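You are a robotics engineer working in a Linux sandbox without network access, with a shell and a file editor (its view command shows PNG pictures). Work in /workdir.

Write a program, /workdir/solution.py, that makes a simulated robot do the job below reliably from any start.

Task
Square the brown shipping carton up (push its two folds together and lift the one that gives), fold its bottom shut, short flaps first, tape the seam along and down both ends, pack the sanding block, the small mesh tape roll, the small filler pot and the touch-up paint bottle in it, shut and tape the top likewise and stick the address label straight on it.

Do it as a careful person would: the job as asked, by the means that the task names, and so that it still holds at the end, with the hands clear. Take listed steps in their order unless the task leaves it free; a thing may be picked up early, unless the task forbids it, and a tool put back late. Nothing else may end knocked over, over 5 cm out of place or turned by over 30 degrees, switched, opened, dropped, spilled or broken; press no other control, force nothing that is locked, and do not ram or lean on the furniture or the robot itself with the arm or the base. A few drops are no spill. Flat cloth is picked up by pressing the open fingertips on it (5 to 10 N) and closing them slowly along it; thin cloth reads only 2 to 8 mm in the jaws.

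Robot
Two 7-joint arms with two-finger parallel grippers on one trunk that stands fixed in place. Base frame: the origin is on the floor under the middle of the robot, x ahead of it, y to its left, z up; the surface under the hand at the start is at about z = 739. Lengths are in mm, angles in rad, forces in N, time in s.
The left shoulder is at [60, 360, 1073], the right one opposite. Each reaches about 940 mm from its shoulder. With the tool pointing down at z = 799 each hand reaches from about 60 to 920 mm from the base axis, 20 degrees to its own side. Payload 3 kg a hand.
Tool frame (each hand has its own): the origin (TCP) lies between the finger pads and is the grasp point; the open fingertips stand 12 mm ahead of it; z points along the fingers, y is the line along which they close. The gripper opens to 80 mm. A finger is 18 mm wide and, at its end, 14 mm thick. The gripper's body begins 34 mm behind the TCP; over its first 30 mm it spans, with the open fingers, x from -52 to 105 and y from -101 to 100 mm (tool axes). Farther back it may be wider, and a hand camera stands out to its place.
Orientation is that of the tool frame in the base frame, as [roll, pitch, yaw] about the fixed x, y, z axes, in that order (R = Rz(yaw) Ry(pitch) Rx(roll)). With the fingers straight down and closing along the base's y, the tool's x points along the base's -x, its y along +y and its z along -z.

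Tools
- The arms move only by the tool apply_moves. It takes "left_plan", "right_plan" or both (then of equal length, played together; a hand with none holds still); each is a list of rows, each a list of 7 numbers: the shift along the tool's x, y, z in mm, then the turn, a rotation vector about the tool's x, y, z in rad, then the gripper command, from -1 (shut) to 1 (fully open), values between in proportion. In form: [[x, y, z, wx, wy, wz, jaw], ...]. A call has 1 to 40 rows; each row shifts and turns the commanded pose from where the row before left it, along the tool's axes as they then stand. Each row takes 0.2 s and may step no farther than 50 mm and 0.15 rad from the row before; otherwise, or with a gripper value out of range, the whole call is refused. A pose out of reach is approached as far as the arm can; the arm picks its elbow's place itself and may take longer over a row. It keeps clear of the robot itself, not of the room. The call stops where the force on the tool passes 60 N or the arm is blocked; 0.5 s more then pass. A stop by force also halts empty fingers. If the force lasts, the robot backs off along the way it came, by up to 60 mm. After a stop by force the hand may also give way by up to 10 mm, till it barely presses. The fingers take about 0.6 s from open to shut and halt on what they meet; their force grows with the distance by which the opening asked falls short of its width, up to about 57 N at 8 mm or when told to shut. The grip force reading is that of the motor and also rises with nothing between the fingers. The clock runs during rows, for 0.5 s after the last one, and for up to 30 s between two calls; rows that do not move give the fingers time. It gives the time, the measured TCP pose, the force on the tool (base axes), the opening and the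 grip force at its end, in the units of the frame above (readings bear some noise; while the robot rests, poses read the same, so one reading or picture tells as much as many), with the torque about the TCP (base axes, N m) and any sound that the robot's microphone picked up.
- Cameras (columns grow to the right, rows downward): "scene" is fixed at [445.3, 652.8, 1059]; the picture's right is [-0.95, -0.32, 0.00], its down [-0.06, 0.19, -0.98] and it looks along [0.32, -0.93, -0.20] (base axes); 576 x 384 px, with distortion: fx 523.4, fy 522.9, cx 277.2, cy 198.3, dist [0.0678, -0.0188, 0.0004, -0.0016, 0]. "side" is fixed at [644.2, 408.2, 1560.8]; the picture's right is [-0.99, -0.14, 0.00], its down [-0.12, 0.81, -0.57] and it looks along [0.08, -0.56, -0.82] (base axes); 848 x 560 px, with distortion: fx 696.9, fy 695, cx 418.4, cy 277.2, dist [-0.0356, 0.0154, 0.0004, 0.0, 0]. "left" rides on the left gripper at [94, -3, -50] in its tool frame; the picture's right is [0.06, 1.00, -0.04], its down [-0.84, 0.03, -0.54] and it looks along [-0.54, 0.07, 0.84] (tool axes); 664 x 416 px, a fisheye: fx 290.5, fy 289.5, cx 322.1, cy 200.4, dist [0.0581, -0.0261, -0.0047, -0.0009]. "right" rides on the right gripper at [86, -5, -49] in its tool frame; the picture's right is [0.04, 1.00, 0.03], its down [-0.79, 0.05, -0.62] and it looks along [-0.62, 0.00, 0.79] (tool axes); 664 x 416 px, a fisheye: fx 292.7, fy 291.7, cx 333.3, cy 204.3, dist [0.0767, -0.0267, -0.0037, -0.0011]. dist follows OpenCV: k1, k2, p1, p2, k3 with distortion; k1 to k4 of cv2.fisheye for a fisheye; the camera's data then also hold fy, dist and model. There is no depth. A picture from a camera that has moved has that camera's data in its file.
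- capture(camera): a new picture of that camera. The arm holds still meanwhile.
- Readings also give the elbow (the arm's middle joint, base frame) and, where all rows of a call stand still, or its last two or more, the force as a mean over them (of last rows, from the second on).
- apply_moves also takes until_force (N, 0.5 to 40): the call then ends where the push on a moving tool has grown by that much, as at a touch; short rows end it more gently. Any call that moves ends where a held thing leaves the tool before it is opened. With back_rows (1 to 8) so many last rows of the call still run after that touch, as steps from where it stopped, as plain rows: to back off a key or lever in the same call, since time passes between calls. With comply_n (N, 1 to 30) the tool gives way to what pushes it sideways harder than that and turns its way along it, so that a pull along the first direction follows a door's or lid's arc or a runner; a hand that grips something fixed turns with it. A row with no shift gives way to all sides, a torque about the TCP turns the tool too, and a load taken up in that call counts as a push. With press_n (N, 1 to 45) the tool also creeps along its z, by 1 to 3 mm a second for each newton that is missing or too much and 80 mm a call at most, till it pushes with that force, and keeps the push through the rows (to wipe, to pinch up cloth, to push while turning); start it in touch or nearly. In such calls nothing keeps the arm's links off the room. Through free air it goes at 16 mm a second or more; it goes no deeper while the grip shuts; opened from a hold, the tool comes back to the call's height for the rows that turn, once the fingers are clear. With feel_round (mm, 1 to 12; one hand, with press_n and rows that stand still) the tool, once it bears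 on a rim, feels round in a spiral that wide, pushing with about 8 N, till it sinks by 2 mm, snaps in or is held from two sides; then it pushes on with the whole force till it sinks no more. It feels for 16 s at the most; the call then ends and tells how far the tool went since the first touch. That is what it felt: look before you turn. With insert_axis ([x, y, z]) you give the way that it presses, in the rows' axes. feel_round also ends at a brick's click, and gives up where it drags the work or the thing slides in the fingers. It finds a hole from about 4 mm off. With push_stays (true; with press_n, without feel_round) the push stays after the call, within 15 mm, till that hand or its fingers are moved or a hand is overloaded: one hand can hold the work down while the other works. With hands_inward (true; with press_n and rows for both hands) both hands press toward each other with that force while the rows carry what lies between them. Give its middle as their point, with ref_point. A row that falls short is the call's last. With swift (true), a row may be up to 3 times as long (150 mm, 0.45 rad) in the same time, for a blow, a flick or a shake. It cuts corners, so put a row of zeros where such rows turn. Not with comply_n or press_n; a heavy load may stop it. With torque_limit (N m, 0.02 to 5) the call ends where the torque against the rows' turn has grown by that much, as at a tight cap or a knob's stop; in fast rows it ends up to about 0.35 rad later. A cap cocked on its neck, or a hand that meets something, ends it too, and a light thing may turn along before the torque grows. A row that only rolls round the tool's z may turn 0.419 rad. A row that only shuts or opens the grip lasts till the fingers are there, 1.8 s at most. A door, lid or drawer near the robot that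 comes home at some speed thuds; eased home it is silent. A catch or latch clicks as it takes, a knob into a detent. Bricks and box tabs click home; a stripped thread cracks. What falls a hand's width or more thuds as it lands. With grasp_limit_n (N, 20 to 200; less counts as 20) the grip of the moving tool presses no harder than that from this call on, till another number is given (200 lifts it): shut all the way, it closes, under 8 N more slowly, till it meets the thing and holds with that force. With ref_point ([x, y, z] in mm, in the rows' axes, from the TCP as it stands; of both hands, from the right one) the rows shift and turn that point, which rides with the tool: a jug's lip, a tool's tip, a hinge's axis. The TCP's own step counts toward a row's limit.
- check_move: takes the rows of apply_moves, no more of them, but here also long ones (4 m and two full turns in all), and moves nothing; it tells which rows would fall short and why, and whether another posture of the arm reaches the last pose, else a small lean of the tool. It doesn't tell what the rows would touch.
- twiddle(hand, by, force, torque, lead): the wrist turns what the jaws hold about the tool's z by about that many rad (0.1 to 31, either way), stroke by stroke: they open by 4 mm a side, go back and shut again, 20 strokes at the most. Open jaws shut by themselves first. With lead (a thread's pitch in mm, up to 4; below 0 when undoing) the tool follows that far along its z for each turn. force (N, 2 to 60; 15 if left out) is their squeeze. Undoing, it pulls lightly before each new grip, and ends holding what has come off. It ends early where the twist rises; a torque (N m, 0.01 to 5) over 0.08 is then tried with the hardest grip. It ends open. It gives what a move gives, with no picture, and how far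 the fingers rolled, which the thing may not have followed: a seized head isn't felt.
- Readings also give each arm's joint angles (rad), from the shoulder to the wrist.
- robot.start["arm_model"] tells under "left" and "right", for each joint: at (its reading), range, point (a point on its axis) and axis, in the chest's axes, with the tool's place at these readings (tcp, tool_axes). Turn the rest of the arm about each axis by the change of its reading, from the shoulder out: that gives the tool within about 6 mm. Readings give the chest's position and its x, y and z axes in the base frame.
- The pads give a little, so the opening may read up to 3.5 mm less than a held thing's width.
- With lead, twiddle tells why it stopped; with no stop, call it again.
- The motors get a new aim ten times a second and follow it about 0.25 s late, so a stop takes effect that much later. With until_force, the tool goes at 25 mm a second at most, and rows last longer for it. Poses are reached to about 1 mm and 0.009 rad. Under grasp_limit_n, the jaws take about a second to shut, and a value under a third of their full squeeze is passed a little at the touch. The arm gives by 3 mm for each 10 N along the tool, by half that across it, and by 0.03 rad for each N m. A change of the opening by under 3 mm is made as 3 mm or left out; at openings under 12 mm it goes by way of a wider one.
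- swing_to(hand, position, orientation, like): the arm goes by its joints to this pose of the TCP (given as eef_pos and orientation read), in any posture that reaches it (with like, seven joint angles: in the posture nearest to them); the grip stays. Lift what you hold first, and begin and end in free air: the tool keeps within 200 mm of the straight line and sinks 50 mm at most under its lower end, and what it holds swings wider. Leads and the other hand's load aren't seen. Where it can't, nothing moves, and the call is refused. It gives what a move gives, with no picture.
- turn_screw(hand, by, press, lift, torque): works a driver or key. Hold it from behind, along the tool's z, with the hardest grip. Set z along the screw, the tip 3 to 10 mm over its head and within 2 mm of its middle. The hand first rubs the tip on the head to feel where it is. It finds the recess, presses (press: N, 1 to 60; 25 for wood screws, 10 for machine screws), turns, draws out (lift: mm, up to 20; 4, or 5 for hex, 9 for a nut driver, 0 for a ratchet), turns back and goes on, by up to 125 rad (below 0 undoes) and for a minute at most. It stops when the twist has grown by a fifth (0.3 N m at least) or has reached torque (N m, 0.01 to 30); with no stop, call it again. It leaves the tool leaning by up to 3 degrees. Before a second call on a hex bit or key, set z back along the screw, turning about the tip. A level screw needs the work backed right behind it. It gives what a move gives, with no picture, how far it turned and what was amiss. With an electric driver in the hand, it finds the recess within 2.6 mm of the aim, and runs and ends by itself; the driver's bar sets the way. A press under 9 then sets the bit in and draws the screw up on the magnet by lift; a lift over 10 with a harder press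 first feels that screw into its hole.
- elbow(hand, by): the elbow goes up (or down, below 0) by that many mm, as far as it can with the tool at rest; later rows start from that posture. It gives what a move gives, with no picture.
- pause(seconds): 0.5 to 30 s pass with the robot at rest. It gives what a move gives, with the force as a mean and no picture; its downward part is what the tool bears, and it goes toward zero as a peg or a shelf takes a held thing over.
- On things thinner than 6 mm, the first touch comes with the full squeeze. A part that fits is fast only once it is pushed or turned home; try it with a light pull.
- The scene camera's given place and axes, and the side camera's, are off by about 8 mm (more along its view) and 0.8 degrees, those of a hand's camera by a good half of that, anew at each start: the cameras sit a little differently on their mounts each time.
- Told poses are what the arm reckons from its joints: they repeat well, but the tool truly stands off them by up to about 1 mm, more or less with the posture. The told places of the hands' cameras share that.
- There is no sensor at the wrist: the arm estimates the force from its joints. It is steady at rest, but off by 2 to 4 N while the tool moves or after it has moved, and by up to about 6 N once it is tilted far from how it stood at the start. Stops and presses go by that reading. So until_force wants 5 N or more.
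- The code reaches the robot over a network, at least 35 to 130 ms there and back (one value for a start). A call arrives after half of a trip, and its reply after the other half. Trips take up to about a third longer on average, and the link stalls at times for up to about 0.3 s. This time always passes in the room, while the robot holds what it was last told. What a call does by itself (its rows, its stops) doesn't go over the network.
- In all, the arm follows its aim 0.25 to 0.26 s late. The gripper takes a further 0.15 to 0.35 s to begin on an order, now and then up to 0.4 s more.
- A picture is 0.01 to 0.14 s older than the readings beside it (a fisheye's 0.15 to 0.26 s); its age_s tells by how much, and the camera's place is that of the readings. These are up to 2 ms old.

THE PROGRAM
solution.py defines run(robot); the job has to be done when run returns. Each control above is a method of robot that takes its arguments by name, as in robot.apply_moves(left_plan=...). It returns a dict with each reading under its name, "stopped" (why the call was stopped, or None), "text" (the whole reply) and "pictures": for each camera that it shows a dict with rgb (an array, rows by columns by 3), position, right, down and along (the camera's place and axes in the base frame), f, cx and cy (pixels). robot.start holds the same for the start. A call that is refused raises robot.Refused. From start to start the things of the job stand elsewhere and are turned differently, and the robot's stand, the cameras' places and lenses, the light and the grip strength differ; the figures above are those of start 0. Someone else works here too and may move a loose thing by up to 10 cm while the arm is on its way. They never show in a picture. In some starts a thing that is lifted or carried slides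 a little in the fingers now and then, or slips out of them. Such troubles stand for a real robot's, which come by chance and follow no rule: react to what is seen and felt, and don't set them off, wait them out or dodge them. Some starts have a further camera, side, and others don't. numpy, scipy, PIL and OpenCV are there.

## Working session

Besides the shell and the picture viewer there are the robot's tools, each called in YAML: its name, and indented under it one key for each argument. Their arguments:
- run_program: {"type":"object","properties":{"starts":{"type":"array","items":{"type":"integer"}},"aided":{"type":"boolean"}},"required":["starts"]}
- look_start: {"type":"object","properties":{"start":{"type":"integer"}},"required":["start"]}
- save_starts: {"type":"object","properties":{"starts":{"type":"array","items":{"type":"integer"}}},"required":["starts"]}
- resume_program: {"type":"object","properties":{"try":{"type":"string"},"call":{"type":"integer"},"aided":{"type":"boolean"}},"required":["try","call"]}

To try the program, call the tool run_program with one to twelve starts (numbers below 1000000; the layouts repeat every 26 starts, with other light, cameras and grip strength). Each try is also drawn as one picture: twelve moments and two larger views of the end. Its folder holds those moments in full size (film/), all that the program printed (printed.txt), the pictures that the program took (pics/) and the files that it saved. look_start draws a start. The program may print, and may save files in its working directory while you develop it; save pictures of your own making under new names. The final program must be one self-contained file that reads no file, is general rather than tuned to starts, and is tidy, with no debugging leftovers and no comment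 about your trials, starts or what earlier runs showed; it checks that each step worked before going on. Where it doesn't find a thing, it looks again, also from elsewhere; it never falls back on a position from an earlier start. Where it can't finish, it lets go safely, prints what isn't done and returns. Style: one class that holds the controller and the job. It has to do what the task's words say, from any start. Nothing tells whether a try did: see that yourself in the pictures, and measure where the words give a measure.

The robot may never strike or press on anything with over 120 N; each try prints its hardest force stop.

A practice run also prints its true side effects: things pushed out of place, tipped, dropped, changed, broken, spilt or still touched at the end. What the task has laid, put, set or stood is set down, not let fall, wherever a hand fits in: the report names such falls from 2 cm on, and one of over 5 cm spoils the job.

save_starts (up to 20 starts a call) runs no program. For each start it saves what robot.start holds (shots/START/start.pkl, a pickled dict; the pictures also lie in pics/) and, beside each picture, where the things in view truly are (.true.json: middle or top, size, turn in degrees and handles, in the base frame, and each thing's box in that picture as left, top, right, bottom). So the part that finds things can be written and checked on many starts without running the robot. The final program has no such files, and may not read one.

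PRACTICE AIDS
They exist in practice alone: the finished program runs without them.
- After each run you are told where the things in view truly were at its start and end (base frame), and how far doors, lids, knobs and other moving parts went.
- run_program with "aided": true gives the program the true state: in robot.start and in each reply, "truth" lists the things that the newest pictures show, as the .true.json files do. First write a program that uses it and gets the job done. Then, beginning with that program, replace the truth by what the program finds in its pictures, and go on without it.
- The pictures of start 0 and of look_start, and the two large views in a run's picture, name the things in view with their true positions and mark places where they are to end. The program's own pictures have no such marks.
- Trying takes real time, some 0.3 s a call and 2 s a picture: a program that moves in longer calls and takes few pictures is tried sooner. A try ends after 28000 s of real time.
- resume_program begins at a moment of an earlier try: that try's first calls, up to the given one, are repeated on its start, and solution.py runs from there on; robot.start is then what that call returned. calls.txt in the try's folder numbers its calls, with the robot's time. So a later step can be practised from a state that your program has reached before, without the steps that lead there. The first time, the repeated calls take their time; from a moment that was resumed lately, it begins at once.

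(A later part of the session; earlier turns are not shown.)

```bash
cd /workdir && sed -n 1,420p dev/job.py
```

```text
"""Squares a flat carton up, shuts and tapes its bottom, packs it, shuts and tapes its top, and labels it.

Things are found by fitting their edges to the pictures of the two hand cameras. Most moves are laid out in the
carton's frame: u to the robot's right, v away from it along the seam, heights over the bench. Units are mm, degrees and N.
"""
import itertools
import re
from contextlib import suppress
from functools import partial
from types import SimpleNamespace as Thing

import cv2
import numpy as np
from scipy.ndimage import gaussian_filter, gaussian_filter1d
from scipy.optimize import least_squares
from scipy.signal import fftconvolve
from scipy.spatial.transform import Rotation

UP = np.array([0., 0., 1.])
HANDS = ('left', 'right')
FLAPS = ('left', 'far', 'right', 'near')
WORK_YAW = -10
# Heights of the upper flaps' hinges: while the carton stands on its open top flaps, and once it stands on its bottom.
UPSIDE_DOWN, UPRIGHT = 186, 103
# The label's height on its feeder, and the tray's rough half sides.
FEEDER, TRAY = 75, np.array([95, 147])
# The tape gun's roller in the frame of the hand that holds it.
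ROLLER = np.array([-175, -33.5, 0])
# Height and tilt by which the gun comes off the bench: with its nose down, its weight doesn't twist it in the fingers.
GUN_LIFT = ((5, 0), (26, 7), (70, 20), (170, 30))
# Rough width, length and height of the goods.
SIZES = {'roll': (57, 57, 48), 'bottle': (48, 48, 62), 'pot': (56, 56, 52), 'block': (52, 90, 26)}
# Colours: log red over green, log blue over green, and their spreads.
TINTS = {'roll': (.07, -.6, .12, .22), 'bottle': (-.42, .5, .3, .25), 'pot': (1, -.02, .3, .22), 'block': (.51, -.19, .14, .16),
         'tape gun': (.85, -.1, .35, .22), 'label': (0, 0, .12, .15)}
# Where the cameras are moved on a first, second, ... attempt.
ELSEWHERE = np.array([(0, 0, 0), (-40, 50, 25), (20, -45, 10), (-70, -20, 50), (10, 70, 40)])


def check(condition, complaint):
    if not condition:
        raise RuntimeError(complaint)


# ---- geometry

def unit(v):
    v = np.asarray(v, float)
    return v / np.linalg.norm(v)


def sin(deg):
    return np.sin(np.radians(deg))


def cos(deg):
    return np.cos(np.radians(deg))


def rot(axis, deg):
    return Rotation.from_rotvec(unit(axis) * np.radians(deg)).as_matrix()


def pose(point, R, tip=(0, 0, 0)):
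    """The pose with axes R that brings its own point `tip` to `point`."""
    T = np.eye(4)
    T[:3, :3] = R
    T[:3, 3] = point - R @ np.asarray(tip, float)
    return T


def axes(z, x):
    z = unit(z)
    x = unit(np.asarray(x) - z * np.dot(x, z))
    return np.column_stack([x, np.cross(z, x), z])


def between(A, B, s):
    w = Rotation.from_matrix(A[:3, :3].T @ B[:3, :3]).as_rotvec()
    return pose(A[:3, 3] * (1 - s) + B[:3, 3] * s, A[:3, :3] @ Rotation.from_rotvec(w * s).as_matrix())


def shifted(T, by):
    return pose(T[:3, 3] + by, T[:3, :3])


def apart(A, B):
    return np.linalg.norm(A[:3, 3] - B[:3, 3]), Rotation.from_matrix(A[:3, :3].T @ B[:3, :3]).magnitude()


def outside(offsets, yaw, half):
    """How far these offsets from a rectangle's middle lie outside of it, seen from above; below zero within it."""
    d = abs(offsets @ rot(UP, yaw))[..., :2] - half
    return np.linalg.norm(np.maximum(d, 0), axis=-1) + np.minimum(d.max(axis=-1), 0)


# ---- pictures

def pixels(view, points):
    """Where these points show in a fisheye picture; far outside of it if they don't."""
    p = (np.asarray(points, float) - view.eye) @ view.R
    r = np.hypot(p[..., 0], p[..., 1]) + 1e-9
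    t = np.arctan2(r, p[..., 2])
    spread = np.where(t < 1.03, t * np.polyval(view.lens, t * t), 9)
    return (p[..., :2] * (spread / r)[..., None] * view.f + view.c).astype(np.float32)


def rays(view, places):
    """The directions, in the camera's axes, of these places in its picture."""
    a = (np.asarray(places, float) - view.c) / view.f
    spread = np.linalg.norm(a, axis=-1, keepdims=True) + 1e-9
    t = np.linspace(0, 1.2, 200)
    t = np.interp(spread, t * np.polyval(view.lens, t * t), t)
    return np.concatenate([a / spread * np.sin(t), np.cos(t)], -1)


def sample(image, places):
    return cv2.remap(image, places.astype(np.float32), None, cv2.INTER_LINEAR)


def outline(points):
    """A line through these points, as short strokes."""
    return np.stack([points[:-1], points[1:]], 1)


def box(middle, sides, eye, count=6):
    """The edges of a box with these three half sides; those hidden from the eye are NaN."""
    seen, edges = np.linalg.solve(np.transpose(sides), eye - middle), []
    for i, s, t in itertools.product(range(3), (-1, 1), (-1, 1)):
        centre = middle + s * sides[i - 1] + t * sides[i - 2] + (0 if max(s * seen[i - 1], t * seen[i - 2]) > 1 else np.nan)
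        edges.append(outline(np.linspace(centre - sides[i], centre + sides[i], count + 1)))
    return np.concatenate(edges)


def ring(middle, a, b, first=0, last=360, count=20):
    angles = np.linspace(first, last, count + 1)[:, None]
    return outline(middle + cos(angles) * a + sin(angles) * b)


def drum(middle, half, radius, eye):
    """The silhouette of a cylinder whose axis reaches `half` to either side of its middle."""
    half = half * np.sign((eye - middle) @ half)
    side = radius * unit(np.cross(half, eye - middle))
    front = np.cross(side, unit(half))
    limit = np.degrees(np.arccos(min(radius ** 2 / ((eye - middle) @ front), 1)))
    flanks = [outline(middle + cos(limit) * front + s * sin(limit) * side + np.linspace(-half, half, 6)) for s in (-1, 1)]
    return np.concatenate([ring(middle + half, front, side, limit, 360 - limit, 12), ring(middle - half, front, side, -limit, limit, 8), *flanks])


def likeness(tone, tint):
    """From 0 to 1, how near these colours are to a thing's: log red and blue over green, and their spreads."""
    return np.exp(-.5 * (((tone[..., 1:] / 2 - tint[:2]) / tint[2:]) ** 2).sum(-1))


def edge_profiles(view, strokes, reach):
    """How clear an edge the view shows along each stroke, moved sideways by -reach to reach pixels."""
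    way = strokes[:, 1] - strokes[:, 0]
    normal = way[:, ::-1] * [1, -1] / np.linalg.norm(way, axis=1, keepdims=True)
    places = np.linspace(strokes[:, 0], strokes[:, 1], 8, axis=1)[:, :, None] + np.arange(-reach, reach + 1)[:, None] * normal[:, None, None]
    tone, clear = (sample(image, places.reshape(len(way), -1, 2)).reshape(*places.shape[:3], -1) for image in (view.tone, view.clear))
    step = np.linalg.norm(np.gradient(tone.mean(1), axis=1), axis=2)
    around = gaussian_filter1d(step, 5, axis=1)
    return (step - around) / (around + .012) * clear.min((1, 3)), normal


def fit(views, model, guess, spread):
    """The numbers, within their spread of the guess, for which the model's edges show best; and how clearly they do."""
    best, spread, random = np.array(guess, float), np.array(spread, float), np.random.default_rng(0)
    for share in (1, .3, .1, .03):
        trials = random.uniform(-share, share, (int(3000 + 27000 * share), len(best))).astype(np.float32)
        trials[0] = 0
        scores, count = -(((best - guess) / spread + trials) ** 2).sum(1), 0
        for view in views:
            strokes = np.array([pixels(view, model(best + d, view.eye)) for d in [0 * spread, *np.diag(spread / 100)]])
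            usable = np.isfinite(strokes).all((0, 2, 3)) & (np.linalg.norm(strokes[0, :, 0] - strokes[0, :, 1], axis=1) > 2.5)
            usable &= sample(view.clear, np.nan_to_num(strokes[0])).all(1)
            if usable.any():
                strokes = strokes[:, usable]
                moves = 100 * (strokes[1:] - strokes[0]).mean(2)
                reach = int(min(share * np.linalg.norm(moves, axis=2).sum(0).max(), 250)) + 12
                profiles, normal = edge_profiles(view, strokes[0], reach)
                for profile, move in zip(gaussian_filter1d(profiles, reach / 40, axis=1), (moves * normal).sum(2).T):
                    scores += np.interp(trials @ move, np.arange(-reach, reach + 1), profile)
                count += usable.sum()
        best += trials[scores.argmax()] * spread
    return best, scores.max() / (count + 8)


def sweep(views, height, model, yaws, tint=None, patch=(0, 20), step=3):
    """Searches the whole bench, at this height, for the model's outline from above with a round patch of this tint in it."""
    xs, ys = np.arange(420, 1050, step), np.arange(-860, 640, step)
    plane = np.stack(np.meshgrid(xs, ys, [height]), -1)[:, :, 0]
    edges, alike, weights = 0, 0, .5
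    for view in views:
        places = pixels(view, plane)
        tone = sample(view.tone, places)
        weight = cv2.erode(sample(view.clear, places), None) * np.minimum(350 / np.linalg.norm(plane - view.eye, axis=2), 1) ** 3
        down, along = np.gradient(tone, axis=(0, 1))
        slope = ((along + 1j * down) ** 2).sum(2)
        edges, weights = edges + weight * slope / (abs(slope) + .002), weights + weight
        alike = alike + weight * (likeness(tone, tint) if tint else 1)
    radius = step * np.hypot(*np.mgrid[-15:16, -15:16])
    patch = ((radius >= patch[0]) & (radius <= patch[1])).astype(float)
    alike, edges = cv2.filter2D(alike / weights, -1, patch / patch.sum()), gaussian_filter(edges / weights, .8)
    best = -1, None
    for yaw in yaws:
        strokes = model((0, 0, yaw), np.array([1, 1, 1e6])) @ [1, 1j, 0] / step
        strokes = strokes[abs(strokes[:, 1] - strokes[:, 0]) > .5]
        way, dots = strokes[:, 1] - strokes[:, 0], np.linspace(*strokes.T, 30).round()
        rows, columns = int(abs(dots.imag).max()), int(abs(dots.real).max())
        stencil = np.zeros((2 * rows + 1, 2 * columns + 1), complex)
        np.add.at(stencil, (rows - dots.imag.astype(int), columns - dots.real.astype(int)), -way.conj() ** 2 / abs(way))
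        score = fftconvolve(edges, stencil / abs(stencil).sum(), 'same').real * alike
        row, column = np.unravel_index(score.argmax(), score.shape)
        best = max(best, (score.max(), [xs[column], ys[row], yaw]))
    return best[::-1]


class Packer:
    def __init__(self, robot):
        self.robot = robot
        self.now = robot.start
        self.heard = []
        self.jaw = {h: 80. for h in HANDS}
        self.aim = {h: self.at(h) for h in HANDS}
        self.unsure = {h: False for h in HANDS}
        self.arms = robot.start['arm_model']
        self.shoulder = {h: np.add(robot.start['chest position'], self.arms[h]['point'][0]) for h in HANDS}
        self.mount = {h: np.zeros(6) for h in HANDS}
        self.elsewhere = ELSEWHERE[0]
        self.table = 739.
        self.rim = UPSIDE_DOWN
        self.goods = dict.fromkeys(SIZES)
        self.packed = {}
        self.roller = None

    def steps(self):
        return [('squaring the carton up', self.erect),
                ('standing it on its top', self.stand),
                ('folding its bottom', self.fold),
                ('taping its bottom', partial(self.insist, self.seal)),
                ('turning it over', self.turn_over),
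                ('packing the goods', self.pack),
                ('folding its top', self.fold),
                ('taping its top', partial(self.insist, self.seal)),
                ('sticking the label on', partial(self.insist, self.label))]

    def work(self):
        steps = self.steps()
        for done, (_, step) in enumerate(steps):
            try:
                step()
            except Exception as trouble:
                print(f'Stopped: {trouble}. Not done:', ', '.join(name for name, _ in steps[done:]))
                return self.let_go()
        print('The carton is packed, taped and labelled.')

    def insist(self, step, *args):
        """Does a step that begins by looking; if it fails, lets go and starts it over, looking from elsewhere."""
        for attempt, self.elsewhere in enumerate(ELSEWHERE, 1):
            try:
                return step(*args)
            except RuntimeError as trouble:
                if attempt == len(ELSEWHERE):
                    raise
                print(f'Trying again: {trouble}.')
                self.let_go()

    def let_go(self):
        """Gets both hands up and clear of the work, and lays the tape gun back if it is held."""
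        for hand in HANDS:
            try:
                armed = hand == 'right' and self.roller is not None and self.gap(hand) > 12
                if not armed:
                    self.go(jaw={hand: min(self.gap(hand) + 15, 80)}, wait=3)
                self.go(**{hand: shifted(self.aim[hand], max(self.table + 330 - self.aim[hand][2, 3], 40) * UP)}, speed=100)
                if armed:
                    self.return_gun()
            except (RuntimeError, self.robot.Refused) as trouble:
                print(f'While letting go: {trouble}.')
        self.roller = None

    # ---- moving

    def call(self, name, **args):
        reply = getattr(self.robot, name)(**args)
        if 'left_eef_pos' in reply:
            self.now = reply
        self.heard += re.findall(r'\b(?:rip|snap)\b', reply['text'])
        return reply

    def at(self, hand):
        return pose(np.array(self.now[hand + '_eef_pos']), Rotation.from_euler('xyz', self.now[hand + '_orientation']).as_matrix())

    def force(self, hand):
        return np.array(self.now[hand + '_contact_force'])

    def gap(self, hand):
        return self.now[hand + '_finger_gap']

    def give(self, hand):
        """How far the hand is pushed off its aim."""
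        return (self.at(hand) - self.aim[hand])[:3, 3]

    def go(self, left=None, right=None, jaw=None, speed=240., turn=.74, wait=0, **options):
        """Moves the hands through their poses in step, with the jaws' openings in mm; tells if a touch that was asked for ended it."""
        ways = {h: p if isinstance(p, list) else [p] for h, p in zip(HANDS, (left, right)) if p is not None}
        for h in jaw or {}:
            self.jaw[h] = jaw[h]
            ways.setdefault(h, [self.aim[h]])
        count = max(map(len, ways.values()))
        track = {h: [self.aim[h]] for h in ways}
        for i in range(count):
            legs = {h: (track[h][-1], way[min(i, len(way) - 1)]) for h, way in ways.items()}
            far, angle = np.max([apart(*leg) for leg in legs.values()], axis=0)
            n = max(1, int(np.ceil(max(far / speed, angle / turn) * 5 - 1e-6)))
            for h, leg in legs.items():
                track[h] += [between(*leg, (k + 1) / n) for k in range(n)]
        rows = {}
        for h, way in track.items():
            way += way[-1:] * wait
            steps = [np.linalg.inv(A) @ B for A, B in zip(way, way[1:])]
            rows[h] = [[*map(float, D[:3, 3]), *map(float, Rotation.from_matrix(D[:3, :3]).as_rotvec()), self.jaw[h] / 40 - 1] for D in steps]
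        for first in range(0, len(rows[h]), 40):
            stopped = self.call('apply_moves', **{h + '_plan': rows[h][first:first + 40] for h in rows}, **options)['stopped']
            if stopped:
                break
        for h, way in track.items():
            load = np.linalg.norm(self.force(h))
            cut_short = bool(stopped) or h + ' hand out of reach' in self.now['text'] or apart(self.at(h), way[-1])[0] > 5 + load
            self.aim[h] = self.at(h) if cut_short or self.unsure[h] and load < 4 else way[-1]
            self.unsure[h] = cut_short or self.unsure[h] and (load >= 4 or apart(way[0], way[-1])[0] < 15)
        check(not stopped or 'until_force' in options, stopped)
        return bool(stopped)

    def unwind(self, hand):
        """Brings an arm that has wound itself up back into its plain posture, if it can."""
        angles, T = self.now[hand + '_joint angles'], self.aim[hand]
        if abs(angles[2]) > .45 or abs(angles[4]) > 1:
            x, y, _ = T[:3, 3] - self.shoulder[hand]
            like = [float(np.arctan2(y, x) * np.sign(self.arms[hand]['axis'][0][2])), .2, 0, 2, 0, 1, 0]
            with suppress(self.robot.Refused):
                self.call('swing_to', hand=hand, position=T[:3, 3].tolist(), orientation=Rotation.from_matrix(T[:3, :3]).as_euler('xyz').tolist(), like=like)

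    def both(self, way, **options):
        """Moves both hands; way(side) gives the left one's poses for -1, the right one's for 1."""
        return self.go(way(-1), way(1), **options)

    def touch(self, hand, T):
        """Feels its way down to about this pose, backs off, and tells how far above the pose it met something."""
        check(self.go(**{hand: shifted(T, -12 * UP)}, speed=12, until_force=6), f'the {hand} hand felt no bench')
        level = self.at(hand)[2, 3] - T[2, 3]
        self.go(**{hand: shifted(T, (level + 20) * UP)})
        return level

    def bear(self, hand, push):
        """Lowers a hand that rests on the carton till it presses with about this force."""
        for _ in range(4):
            missing = push - self.force(hand)[2]
            if missing > 3:
                self.go(**{hand: shifted(self.aim[hand], -missing / 3.5 * UP)}, speed=20)
        check(self.force(hand)[2] > push / 2, f"the {hand} hand doesn't feel the carton")

    # ---- seeing

    def set_camera(self, view):
        picture, error = view.picture, self.mount[view.hand]
        R = np.column_stack([picture[k] for k in ('right', 'down', 'along')])
        view.eye, view.R = picture['position'] + R @ error[:3], R @ Rotation.from_rotvec(error[3:] / 600).as_matrix()

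    def view(self, hand, picture):
        """A picture made ready for measuring; `clear` is where neither the fingers nor the lens's rim are in the way."""
        view = Thing(hand=hand, picture=picture, f=np.array([picture['f'], picture['fy']]), c=np.array([picture['cx'], picture['cy']]), lens=[*picture['dist'][::-1], 1])
        self.set_camera(view)
        red, green, blue = cv2.split(np.log(cv2.GaussianBlur(picture['rgb'].astype(np.float32), None, .7) + 8))
        view.tone = cv2.merge([(red + green + blue) / 3, 2 * (red - green), 2 * (blue - green)])
        clear = (rays(view, np.stack(np.indices(red.shape)[::-1], -1))[..., 2] > .55).astype(np.uint8)
        for s in (-1, 1):
            finger = np.array([(x, s * (self.gap(hand) / 2 + y), z, 1) for x in (-11, 11) for y, z in ((0, 13), (15, 13), (24, -12), (27, -22), (0, -22), (0, -30))])
            corners = pixels(view, finger @ self.at(hand)[:3].T).astype(np.int32)
            cv2.fillConvexPoly(clear, cv2.convexHull(corners[abs(corners).max(1) < 900]), 0)
        view.clear = cv2.erode(clear, np.ones((7, 7)), borderValue=0)
        return view

    def calibrate(self, views):
        """Finds how the cameras truly sit on the hands, from marks that show in several views."""
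        marks, pairs = [], []
        for view in views:
            found, looks = cv2.SIFT_create(1500, contrastThreshold=.01).detectAndCompute(cv2.cvtColor(view.picture['rgb'], cv2.COLOR_RGB2GRAY), None)
            ways = rays(view, np.array([mark.pt for mark in found]) - .25)
            marks.append((ways[ways[:, 2] > .52], looks[ways[:, 2] > .52]))
        for i, j in itertools.combinations(range(len(views)), 2):
            same = np.array([(a.queryIdx, a.trainIdx) for a, b in cv2.BFMatcher().knnMatch(marks[i][1], marks[j][1], 2) if a.distance < .75 * b.distance], int).reshape(-1, 2)
            a, b = marks[i][0][same[:, 0]], marks[j][0][same[:, 1]]
            moved = np.linalg.norm(a - b, axis=1) > .03
            pairs.append((i, j, a[moved], b[moved]))

        def misses(errors):
            self.mount = dict(zip(HANDS, errors.reshape(2, 6)))
            out = []
            for view in views:
                self.set_camera(view)
            for i, j, a, b in pairs:
                a, b, base = a @ views[i].R.T, b @ views[j].R.T, views[j].eye - views[i].eye
                m, n = np.cross(base, a), np.cross(base, b)
                out.append(300 * (m * b).sum(1) / np.sqrt((m * m + n * n).sum(1) + 1e3))
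            return np.concatenate(out)
        errors = np.zeros(12)
        for gate in (15, 5, 2, 1.2):
            near = abs(misses(errors)) < gate
            errors = least_squares(lambda e: np.r_[misses(e)[near], e / 10], errors, loss='cauchy', f_scale=gate / 4).x
        misses(errors)

    def look(self, *hands):
        self.call('pause', seconds=.5)
        return [self.view(hand, self.call('capture', camera=hand)['pictures'][hand]) for hand in hands]

    def lookout(self, x, y, up, turn=0, pitch=0):
        return pose(self.elsewhere + [x, y, self.table + up], rot(UP, turn) @ rot([0, 1, 0], pitch) @ axes(-UP, [-1, 0, 0]))
```

```bash
cd /workdir && sed -n 420,720p dev/job.py
```

```text
    def bench_edges(self, numbers, eye):
        x, y, yaw = numbers
        return outline(np.linspace([0, -450, 0], [0, 450, 0], 25) @ rot(UP, -yaw) + [x, y, self.table])

    def tray_edges(self, numbers, eye):
        x, y, yaw, *larger = (*numbers, 0, 0)[:5]
        return box(np.array([x, y, self.table + 6]), (rot(UP, yaw) * [*(TRAY + larger), 6]).T, eye)

    def label_edges(self, height, numbers, eye):
        x, y, yaw = numbers
        return box(np.array([x, y, self.table + height]), (rot(UP, yaw) * [57, 38, .05]).T, eye)

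    def good_edges(self, name, numbers, eye):
        x, y, yaw, *larger = (*numbers, 0, 0, 0)[:6]
        width, length, height = np.add(SIZES[name], larger)
        middle = np.array([x, y, self.table + 6 + height / 2])
        if name == 'block':
            return box(middle, (rot(UP, yaw) * [width, length, height]).T / 2, eye, 4)
        return drum(middle, height / 2 * UP, width / 2, eye)

    def blank_edges(self, numbers, eye):
        """The flat carton's outline and the two slots in its upper layer."""
        x, y, yaw, rise = (*numbers, 0)[:4]
        top = [(-34, 136, 12), (202, 136, 13), (202, -136, 13), (-34, -136, 12)], [(-36, 132, 12), (-202, 132, 7), (-202, -132, 7), (-36, -132, 12)]
        lines = [leg for part in top for leg in zip(part, part[1:])] + [((u, 52 * s, 12), (u, 132 * s, 12)) for u in (-36.5, -32) for s in (-1, 1)]
        return np.concatenate([outline(np.linspace(a, b, 9)) for a, b in lines]) @ rot(UP, 90 - yaw) + [x, y, self.table + rise]

    def carton_edges(self, bent, numbers, eye):
        """The standing carton's walls, and those of its upper flaps that aren't named as bent."""
        x, y, yaw, skew = numbers
        ways = np.array([rot(UP, yaw + 90 - 90 * i + skew * (1 - i % 2))[:, 0] for i in range(4)])
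        edges = []
        for i, flap in enumerate(FLAPS):
            out, half, low = (123.5, 85, 5) if i % 2 else (88.5, 120, 0)
            foot = np.array([x, y, self.table + low]) + out * ways[i] + np.outer([-half, half], ways[i - 1])
            top = foot + (self.rim - 1.6 * low + (0 if flap in bent else 85 - low)) * UP
            facing = (eye - foot[0]) @ ways[i] > 0
            for line in (top, foot, *zip(foot, top)):
                edges.append(outline(np.linspace(*line, 8)) + (0 if facing or line is top else np.nan))
        return np.concatenate(edges)

    def gun_edges(self, numbers, eye):
        """Handle, roll, hub and roller of the lying tape gun; the numbers are the roll's place and the nose's direction."""
        middle, (x, y, z) = np.array([*numbers[:2], self.table + 29]), rot(UP, numbers[2]).T
        return np.concatenate([box(middle - 126 * x - 26 * y, [62 * x, 10 * y, 14 * z], eye), drum(middle, 25 * z, 54.5, eye),
                               ring(middle + 25 * z, 37.5 * x, 37.5 * y), drum(middle + 109 * x - 62 * y, 26 * z, 12.5, eye)])

    def handle_edges(self, numbers, eye):
        """The long edges of the held gun's handle; the numbers are the tool's y and z of its axis at x = 30 and at x = 110."""
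        tool = self.at('right')
        axis = np.linspace([30, *numbers[:2]], [110, *numbers[2:]], 14)
        return np.concatenate([outline(axis + [0, side, -9]) for side in (-10, 10)]) @ tool[:3, :3].T + tool[:3, 3]

    def find(self, name, views, model, height, yaws, spread, patch=(0, 20)):
        """Searches the bench for a thing whose top is at about this height, and gives its model's numbers."""
        guess, score = sweep(views, self.table + height, model, yaws, TINTS.get(name), patch)
        numbers, clarity = fit(views, model, np.pad(guess, (0, len(spread) - 3)), spread)
        check(score > .04 and clarity > .42, f'the {name} was not found')
        return numbers

    def confirm(self, name, views, model, numbers, spread, least):
        """Measures a thing anew from close by, where it was seen before."""
        numbers, clarity = fit(views, model, numbers, spread)
        check(clarity > least, f'the {name} is not where it was')
        return numbers

    def note_good(self, name, numbers):
        x, y, yaw, *larger = numbers
        width, length, height = np.add(SIZES[name], larger) + [1.5, 1.5, 2 * (name == 'block')]
        self.goods[name] = Thing(numbers=numbers, place=np.array([x, y, self.table + 6 + height]), yaw=yaw,
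                                 width=width, length=length if name == 'block' else width, height=height)

    def find_goods(self, views):
        for name in self.goods:
            self.note_good(name, self.find(name, views, partial(self.good_edges, name), 6 + SIZES[name][2], range(0, 180, 6 if name == 'block' else 180),
                                           [10, 10, 8, 8, 10, 8], (20, 27) if name == 'roll' else (0, 20)))

    def find_gun(self, views):
        self.gun = self.find('tape gun', views, self.gun_edges, 50, range(-180, 180, 4), [10, 10, 5], (0, 33))

    def find_label(self, views):
        return self.find('label', views, partial(self.label_edges, FEEDER), FEEDER, range(-88, 89, 4), [10, 10, 5], (0, 33))

    def survey(self):
        views = []
        for left, right in (((520, 250, 280), (520, -450, 280)), ((640, 60, 240, -60), (660, -500, 220, -50)),
                            ((680, 180, 200, 50), (640, -360, 240, 60)), ((600, 60, 270, 0, 22), (640, -330, 270, 0, 22))):
            self.go(self.lookout(*left), self.lookout(*right), jaw={'left': 80, 'right': 80})
            views += self.look(*HANDS)
        self.calibrate(views)
        *centre, yaw, rise = self.find('flat carton', views, self.blank_edges, 11, range(-70, 71, 2), [14, 14, 3, 16])
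        self.table += rise
        self.place(centre, yaw)
        x, y, yaw = self.find("bench's edge", views, self.bench_edges, 0, np.arange(-20, 20.1, .5), [8, 1, 1])
        self.edge, self.inward = np.array([x, y, 0]), rot(UP, yaw)[:, 0]
        self.tray = self.find('tray', views[::2], self.tray_edges, 10, range(0, 180, 3), [14, 14, 3, 14, 16])
        self.find_goods(views[::2])
        self.find_gun(views[1::2])
        self.feeder = self.find_label(views[1::2])

    def locate(self, bent, *hands):
        """Measures where the standing carton is, with these flaps bent; a free left hand looks again from elsewhere if need be."""
        model, views, lookout = partial(self.carton_edges, bent), [], self.aim['left']
        for shift in ELSEWHERE[:3 if 'left' in hands else 1]:
            if shift.any():
                self.go(left=shifted(lookout, shift))
            views += self.look(*hands)
            guesses = [[*self.spot(a, b, 0)[:2], self.yaw, -3 if self.rim == UPSIDE_DOWN else 2] for a in (0, -55, 55) for b in (0, -55, 55)]
            numbers, clarity = max((fit(views, model, guess, [36, 36, 12, 1.5]) for guess in guesses), key=lambda found: found[1])
            numbers, clarity = fit(views, model, numbers, [8, 8, 3, 1])
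            if clarity > .38:
                self.place(numbers, numbers[2])
                return views
        check(False, "the carton doesn't show as it should stand")

    # ---- the carton's frame

    def place(self, centre, yaw):
        self.centre, self.yaw = np.array([centre[0], centre[1], self.table]), yaw
        self.v = np.array([cos(yaw), sin(yaw), 0])
        self.u = np.cross(self.v, UP)

    def spot(self, right, away, up):
        return self.centre + right * self.u + away * self.v + up * UP

    def across(self, lean=0, pitch=0):
        """Fingers down, closing across the carton; lean moves the wrist right, pitch toward the robot."""
        return rot(self.v, lean) @ rot(self.u, pitch) @ axes(-UP, -self.v)

    def along(self, side, lean=0, pitch=0):
        """Fingers down, closing along the carton, the camera and the lean toward that side."""
        return rot(self.v, side * lean) @ rot(self.u, pitch) @ axes(-UP, side * self.u)

    def aside(self, side):
        """Where a hand waits, with the carton in view."""
        return pose(max(self.site, self.centre, key=lambda p: -side * p[1]) + [-120, -side * 240 + 30, self.rim + 170], axes(-UP, [-1, 0, 0]))

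    def ready(self):
        self.both(self.aside, jaw={'left': 80, 'right': 80})
        for hand in HANDS:
            self.unwind(hand)

    # ---- squaring up

    def erect(self):
        self.insist(self.take_folds)
        self.square()
        self.brace()
        self.steer()

    def choose_site(self):
        """A place that both arms reach well, within the flat carton's own outline or well clear of the goods."""
        turn = abs(self.yaw - WORK_YAW)
        room = 190 - 89 * cos(turn) - 124 * sin(turn)
        spots = np.array([self.spot(a, b, 0) for a in np.arange(-200, room, 4) for b in range(-150, 1, 5)])
        stretch = np.linalg.norm((spots - self.shoulder['left'])[:, :2], axis=1)
        gaps = {name: outside(g.place - spots, WORK_YAW, [130, 89]) for name, g in self.goods.items()}
        crowded = np.maximum(np.minimum((self.centre - spots) @ self.u - room, 125 - np.min(list(gaps.values()), axis=0)), 110 - gaps['block'])
        cost = (5 * np.maximum(88 - (spots - self.edge) @ self.inward, 0) + 5 * np.maximum(crowded, 0) + np.maximum(2 * (stretch - 758), .5 * (758 - stretch))
                + .5 * abs(645 - spots[:, 0]) + 3 * np.maximum(606 - spots[:, 0], 0) + .1 * np.linalg.norm(spots - self.centre, axis=1))
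        self.site = spots[cost.argmin()]

    def plan_room(self):
        """Chooses where along the left fold to take hold, and how far to slide the flat carton for both hands to get at it."""
        right, away, hook = np.meshgrid(np.arange(-40, 61, 5), np.arange(-100, 21, 5), np.arange(-40, 41, 5))

        def crowding(discs, us, vs, margin):
            total = 0
            for place, r in discs:
                a, b = (place - self.centre) @ self.u - right, (place - self.centre) @ self.v - away
                total = total + np.maximum(margin + r - np.hypot(a - np.clip(a, *us), b - np.clip(b, *vs)), 0)
            return total
        middle = self.spot(right[..., None], away[..., None], 0)
        finger = middle - 221 * self.u + (hook[..., None] + 8) * self.v
        wrist = finger + 21 * self.u - 80 * self.v
        tall = [(g.place, g.width / 2) for name, g in self.goods.items() if name != 'block']
        gun = [(x, -26, 12) for x in range(-177, -60, 20)] + [(0, 0, 54), (63, -40, 25), (107, -60, 13), (95, -35, 8)]
        gun = [([*self.gun[:2], 0] + rot(UP, self.gun[2]) @ [x, y, 0], r) for x, y, r in gun]
        cost = (crowding(tall, (-280, -200), (hook - 45, hook + 15), 8) + crowding(gun, (0, 205), (-136, 136), 8)
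                + crowding(gun, (200, 232), (hook / 3 - 42, hook / 3 + 42), 8)
                + np.maximum(20 - outside(finger - [*self.tray[:2], 0], self.tray[2], TRAY + self.tray[3:]), 0)
                + np.maximum(np.linalg.norm((wrist - self.shoulder['left'])[..., :2], axis=-1) - 765, 0)
                + 2 * np.maximum(85 - (middle - self.edge) @ self.inward, 0) + .5 * np.maximum(-.4 * away - right, 0)
                + .05 * np.hypot(right, away) + .3 * np.maximum(away, 0) + 3 * (np.hypot(right, away) > 0) + .02 * abs(hook + 15))
        right, away, self.hook = (float(a.flat[cost.argmin()]) for a in (right, away, hook))
        return right, away

    def slide(self, right, away, height):
        """Drags the carton over the bench, the right fingertips pressed down to this height on it."""
        def finger(aside, up):
            return pose(self.spot(aside, 0, height + up), self.across(), (0, 0, 12))
        self.go(left=pose(self.spot(min(right, 0) - 300, -130, 280), self.across()))
        self.go(right=[finger(0, 100), finger(0, 20)], jaw={'right': 80})
        self.go(right=finger(0, 0), speed=50)
        self.bear('right', 14)
        self.go(right=[shifted(self.aim['right'], right * self.u + away * self.v + up * UP) for up in (0, 25)], speed=50)
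        self.go(right=finger(100, 190))
        self.place(self.spot(right, away, 0), self.yaw)

    def lifter(self, right, up, lean):
        """The left hand with the inner edge of its left fingertip there."""
        return pose(self.spot(right, self.hook, up), self.across(-lean, 20), (8, 40, 12))

    def stop(self, right, up, lean):
        """The right hand with the left edges of both fingertips there."""
        return pose(self.spot(right, self.hook / 3, up), self.along(1, lean), (-9, 0, 12))

    def take_folds(self):
        """Finds everything, and feels for the bench beside the flat carton's two folds."""
        self.survey()
        self.choose_site()
        for _ in range(2):
            right, away = self.plan_room()
            if right or away:
                self.slide(right, away, 8)
                self.survey()
        self.go([self.lifter(-205, up, 7) for up in (120, 80)], [self.stop(217, up, -18) for up in (120, 80)], jaw={'right': 50})
        self.confirm('flat carton', self.look(*HANDS), self.blank_edges, [*self.centre[:2], self.yaw], [6, 6, 1.5], .42)
        check(not self.go(self.lifter(-212, 9, 7), self.stop(215, 7, -18), until_force=8), 'something is in the way beside the folds')
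        levels = self.touch('left', self.lifter(-212, 2, 7)), self.touch('right', self.stop(215, 0, -18))
        check(np.ptp(levels) < 5, 'a finger came down on something other than the bench')
        self.table = self.site[2] = self.table + np.mean(levels)
        self.place(self.centre, self.yaw)

    def square(self):
        """Pushes the folds together and lifts the left one, till the carton lies as a square tube under the left hand."""
        def arc(t, press=0):
            foot = np.interp(t, [15, 25, 40, 65], [205, 150, 85, 10])
            squeeze = np.interp(t, [13, 25, 45], [8, 4, 3])
            lean = np.interp(t, [15, 35, 45, 68, 82, 90], [-18, -6, 3, 22, 24, 37])
            climb = max(0, 117 * sin(lean) - 55 * cos(lean) - 3)
            heel = max(0, 43 * cos(lean) - 52 * sin(lean) - (43 * sin(lean) + 52 * cos(lean)) * cos(t) / sin(t))
            return (self.lifter(foot - 170 - (240 - squeeze) * cos(t), 4 + (240 - squeeze) * sin(t) - press, np.interp(t, [13, 40, 55, 73], [7, 20, 20, 5])),
                    self.stop(foot + 4 * sin(t) - (squeeze + climb) * cos(t) + heel + 2 * (lean < -10), 4.5 + 18 * max(0, sin(lean)) + climb, lean))
        self.go(self.lifter(-212, 2.5, 7), self.stop(215, 2.5, -18), speed=60)
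        for squeeze, lift in ((4, 0), (5, 10), (7, 55), (10, 55), (12, 55)):
            self.go(self.lifter(squeeze - 205, 2.5 + lift, 7), self.stop(208 - squeeze, 2.5, -18), speed=40)
        self.go(*map(list, zip(*[arc(t) for t in range(15, 71, 5)], arc(74), arc(74, 4))), speed=80)
        self.go(*map(list, zip(*[arc(t, 4) for t in (78, 82, 86, 90)])), speed=80)
        self.bear('left', 18)
        self.place(self.spot(-73, 0, 0), self.yaw)

    def brace(self):
        """Creases the upper short flap of the bottom into the tube, where it keeps the tube from falling flat again."""
        def presser(right, up):
            return pose(self.spot(right, 0, up), self.along(1, 40), (9, 0, 12))

        def folder(t, off=0):
            return pose(self.spot(0, -46 - 50 * cos(t) - (2 + off) * sin(t), 246 - 50 * sin(t) + (2 + off) * cos(t)), self.along(-1, 0, 40), (0, -40, 12))
        self.go(right=[shifted(self.aim['right'], 15 * self.u), presser(125, 275), presser(61, 275)], jaw={'right': 70})
        self.go(right=[presser(61, 247), presser(62, 239)], speed=60)
        self.bear('right', 19)
        ways_out = 6 * UP, 27 * UP - 15 * self.u, 52 * UP - 60 * self.v - 40 * self.u
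        self.go(left=[shifted(self.aim['left'], by) for by in ways_out] + [shifted(folder(0, 40), -60 * self.u), folder(0, 20)])
        self.go(left=[folder(t) for t in range(0, 101, 10)], speed=80)
        self.go(left=[folder(t, 10) for t in range(100, 19, -20)] + [folder(0, 40), self.aside(-1)])
        self.go(right=[presser(37, 245), presser(37, 280), presser(170, 280)], speed=150)

    def steer(self):
        """Pinches the lying tube's right flap and slides the tube to the site."""
        def pinch(up):
            return pose(self.spot(65, -108, 234 + up), self.across(-5))
        self.go(right=[pinch(70), pinch(0)], jaw={'right': 80})
        self.go(jaw={'right': 0}, wait=3)
        check(self.gap('right') > 1, "the carton didn't stay open")
        self.place(self.site + 18 * self.u, WORK_YAW)
        self.go(right=pinch(0), speed=80, turn=.4)
        self.go(jaw={'right': 60}, wait=2)
        self.go(right=pinch(70))
        self.place(self.site, WORK_YAW)

    # ---- turning

    def tip(self, depth, height, grip, roll, slant):
        """Takes the carton between both hands and gives it a quarter turn, its near side going up."""
        def clamp(side, out, turned, lift=0):
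            middle = self.spot(0, 0, (height * cos(turned) + depth * sin(turned)) / 2 + lift)
            R = rot(self.u, -turned - roll) @ axes(self.v * sin(slant) - side * self.u * cos(slant), -self.v)
            return pose(middle + rot(self.u, -turned) @ (side * (89 + out) * self.u + grip[0] * self.v + grip[1] * UP), R, (9, 0, 12))
        self.both(lambda s: [clamp(s, 70, 90 - roll, 120), clamp(s, 60, 0, 45), clamp(s, 40, 0)], jaw={'left': 0, 'right': 80})
        self.both(lambda s: clamp(s, -8, 0), speed=60)
        check((self.force('right') - self.force('left')) @ self.u > 8, "the hands don't feel the carton between them")
        self.both(lambda s: clamp(s, -8, 0, 25))
        self.place(self.site, WORK_YAW)
        self.both(lambda s: [clamp(s, -8, t, 25) for t in range(0, 91, 15)])
        self.both(lambda s: [clamp(s, -8, 90, -2), clamp(s, 25, 90)], speed=60)
        self.both(lambda s: [clamp(s, 60, 90, 30), clamp(s, 70, 90 - roll, 170)])

    def stand(self):
        self.tip(271, 248, (-9, 57), 0, 13)

    def turn_over(self):
        self.ready()
        self.locate(FLAPS, *HANDS)
        self.tip(248, 188, (-52, 58), 60, 4)
        self.tip(188, 248, (-22, 51), 0, 14)
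        self.rim = UPRIGHT

    # ---- folding
```

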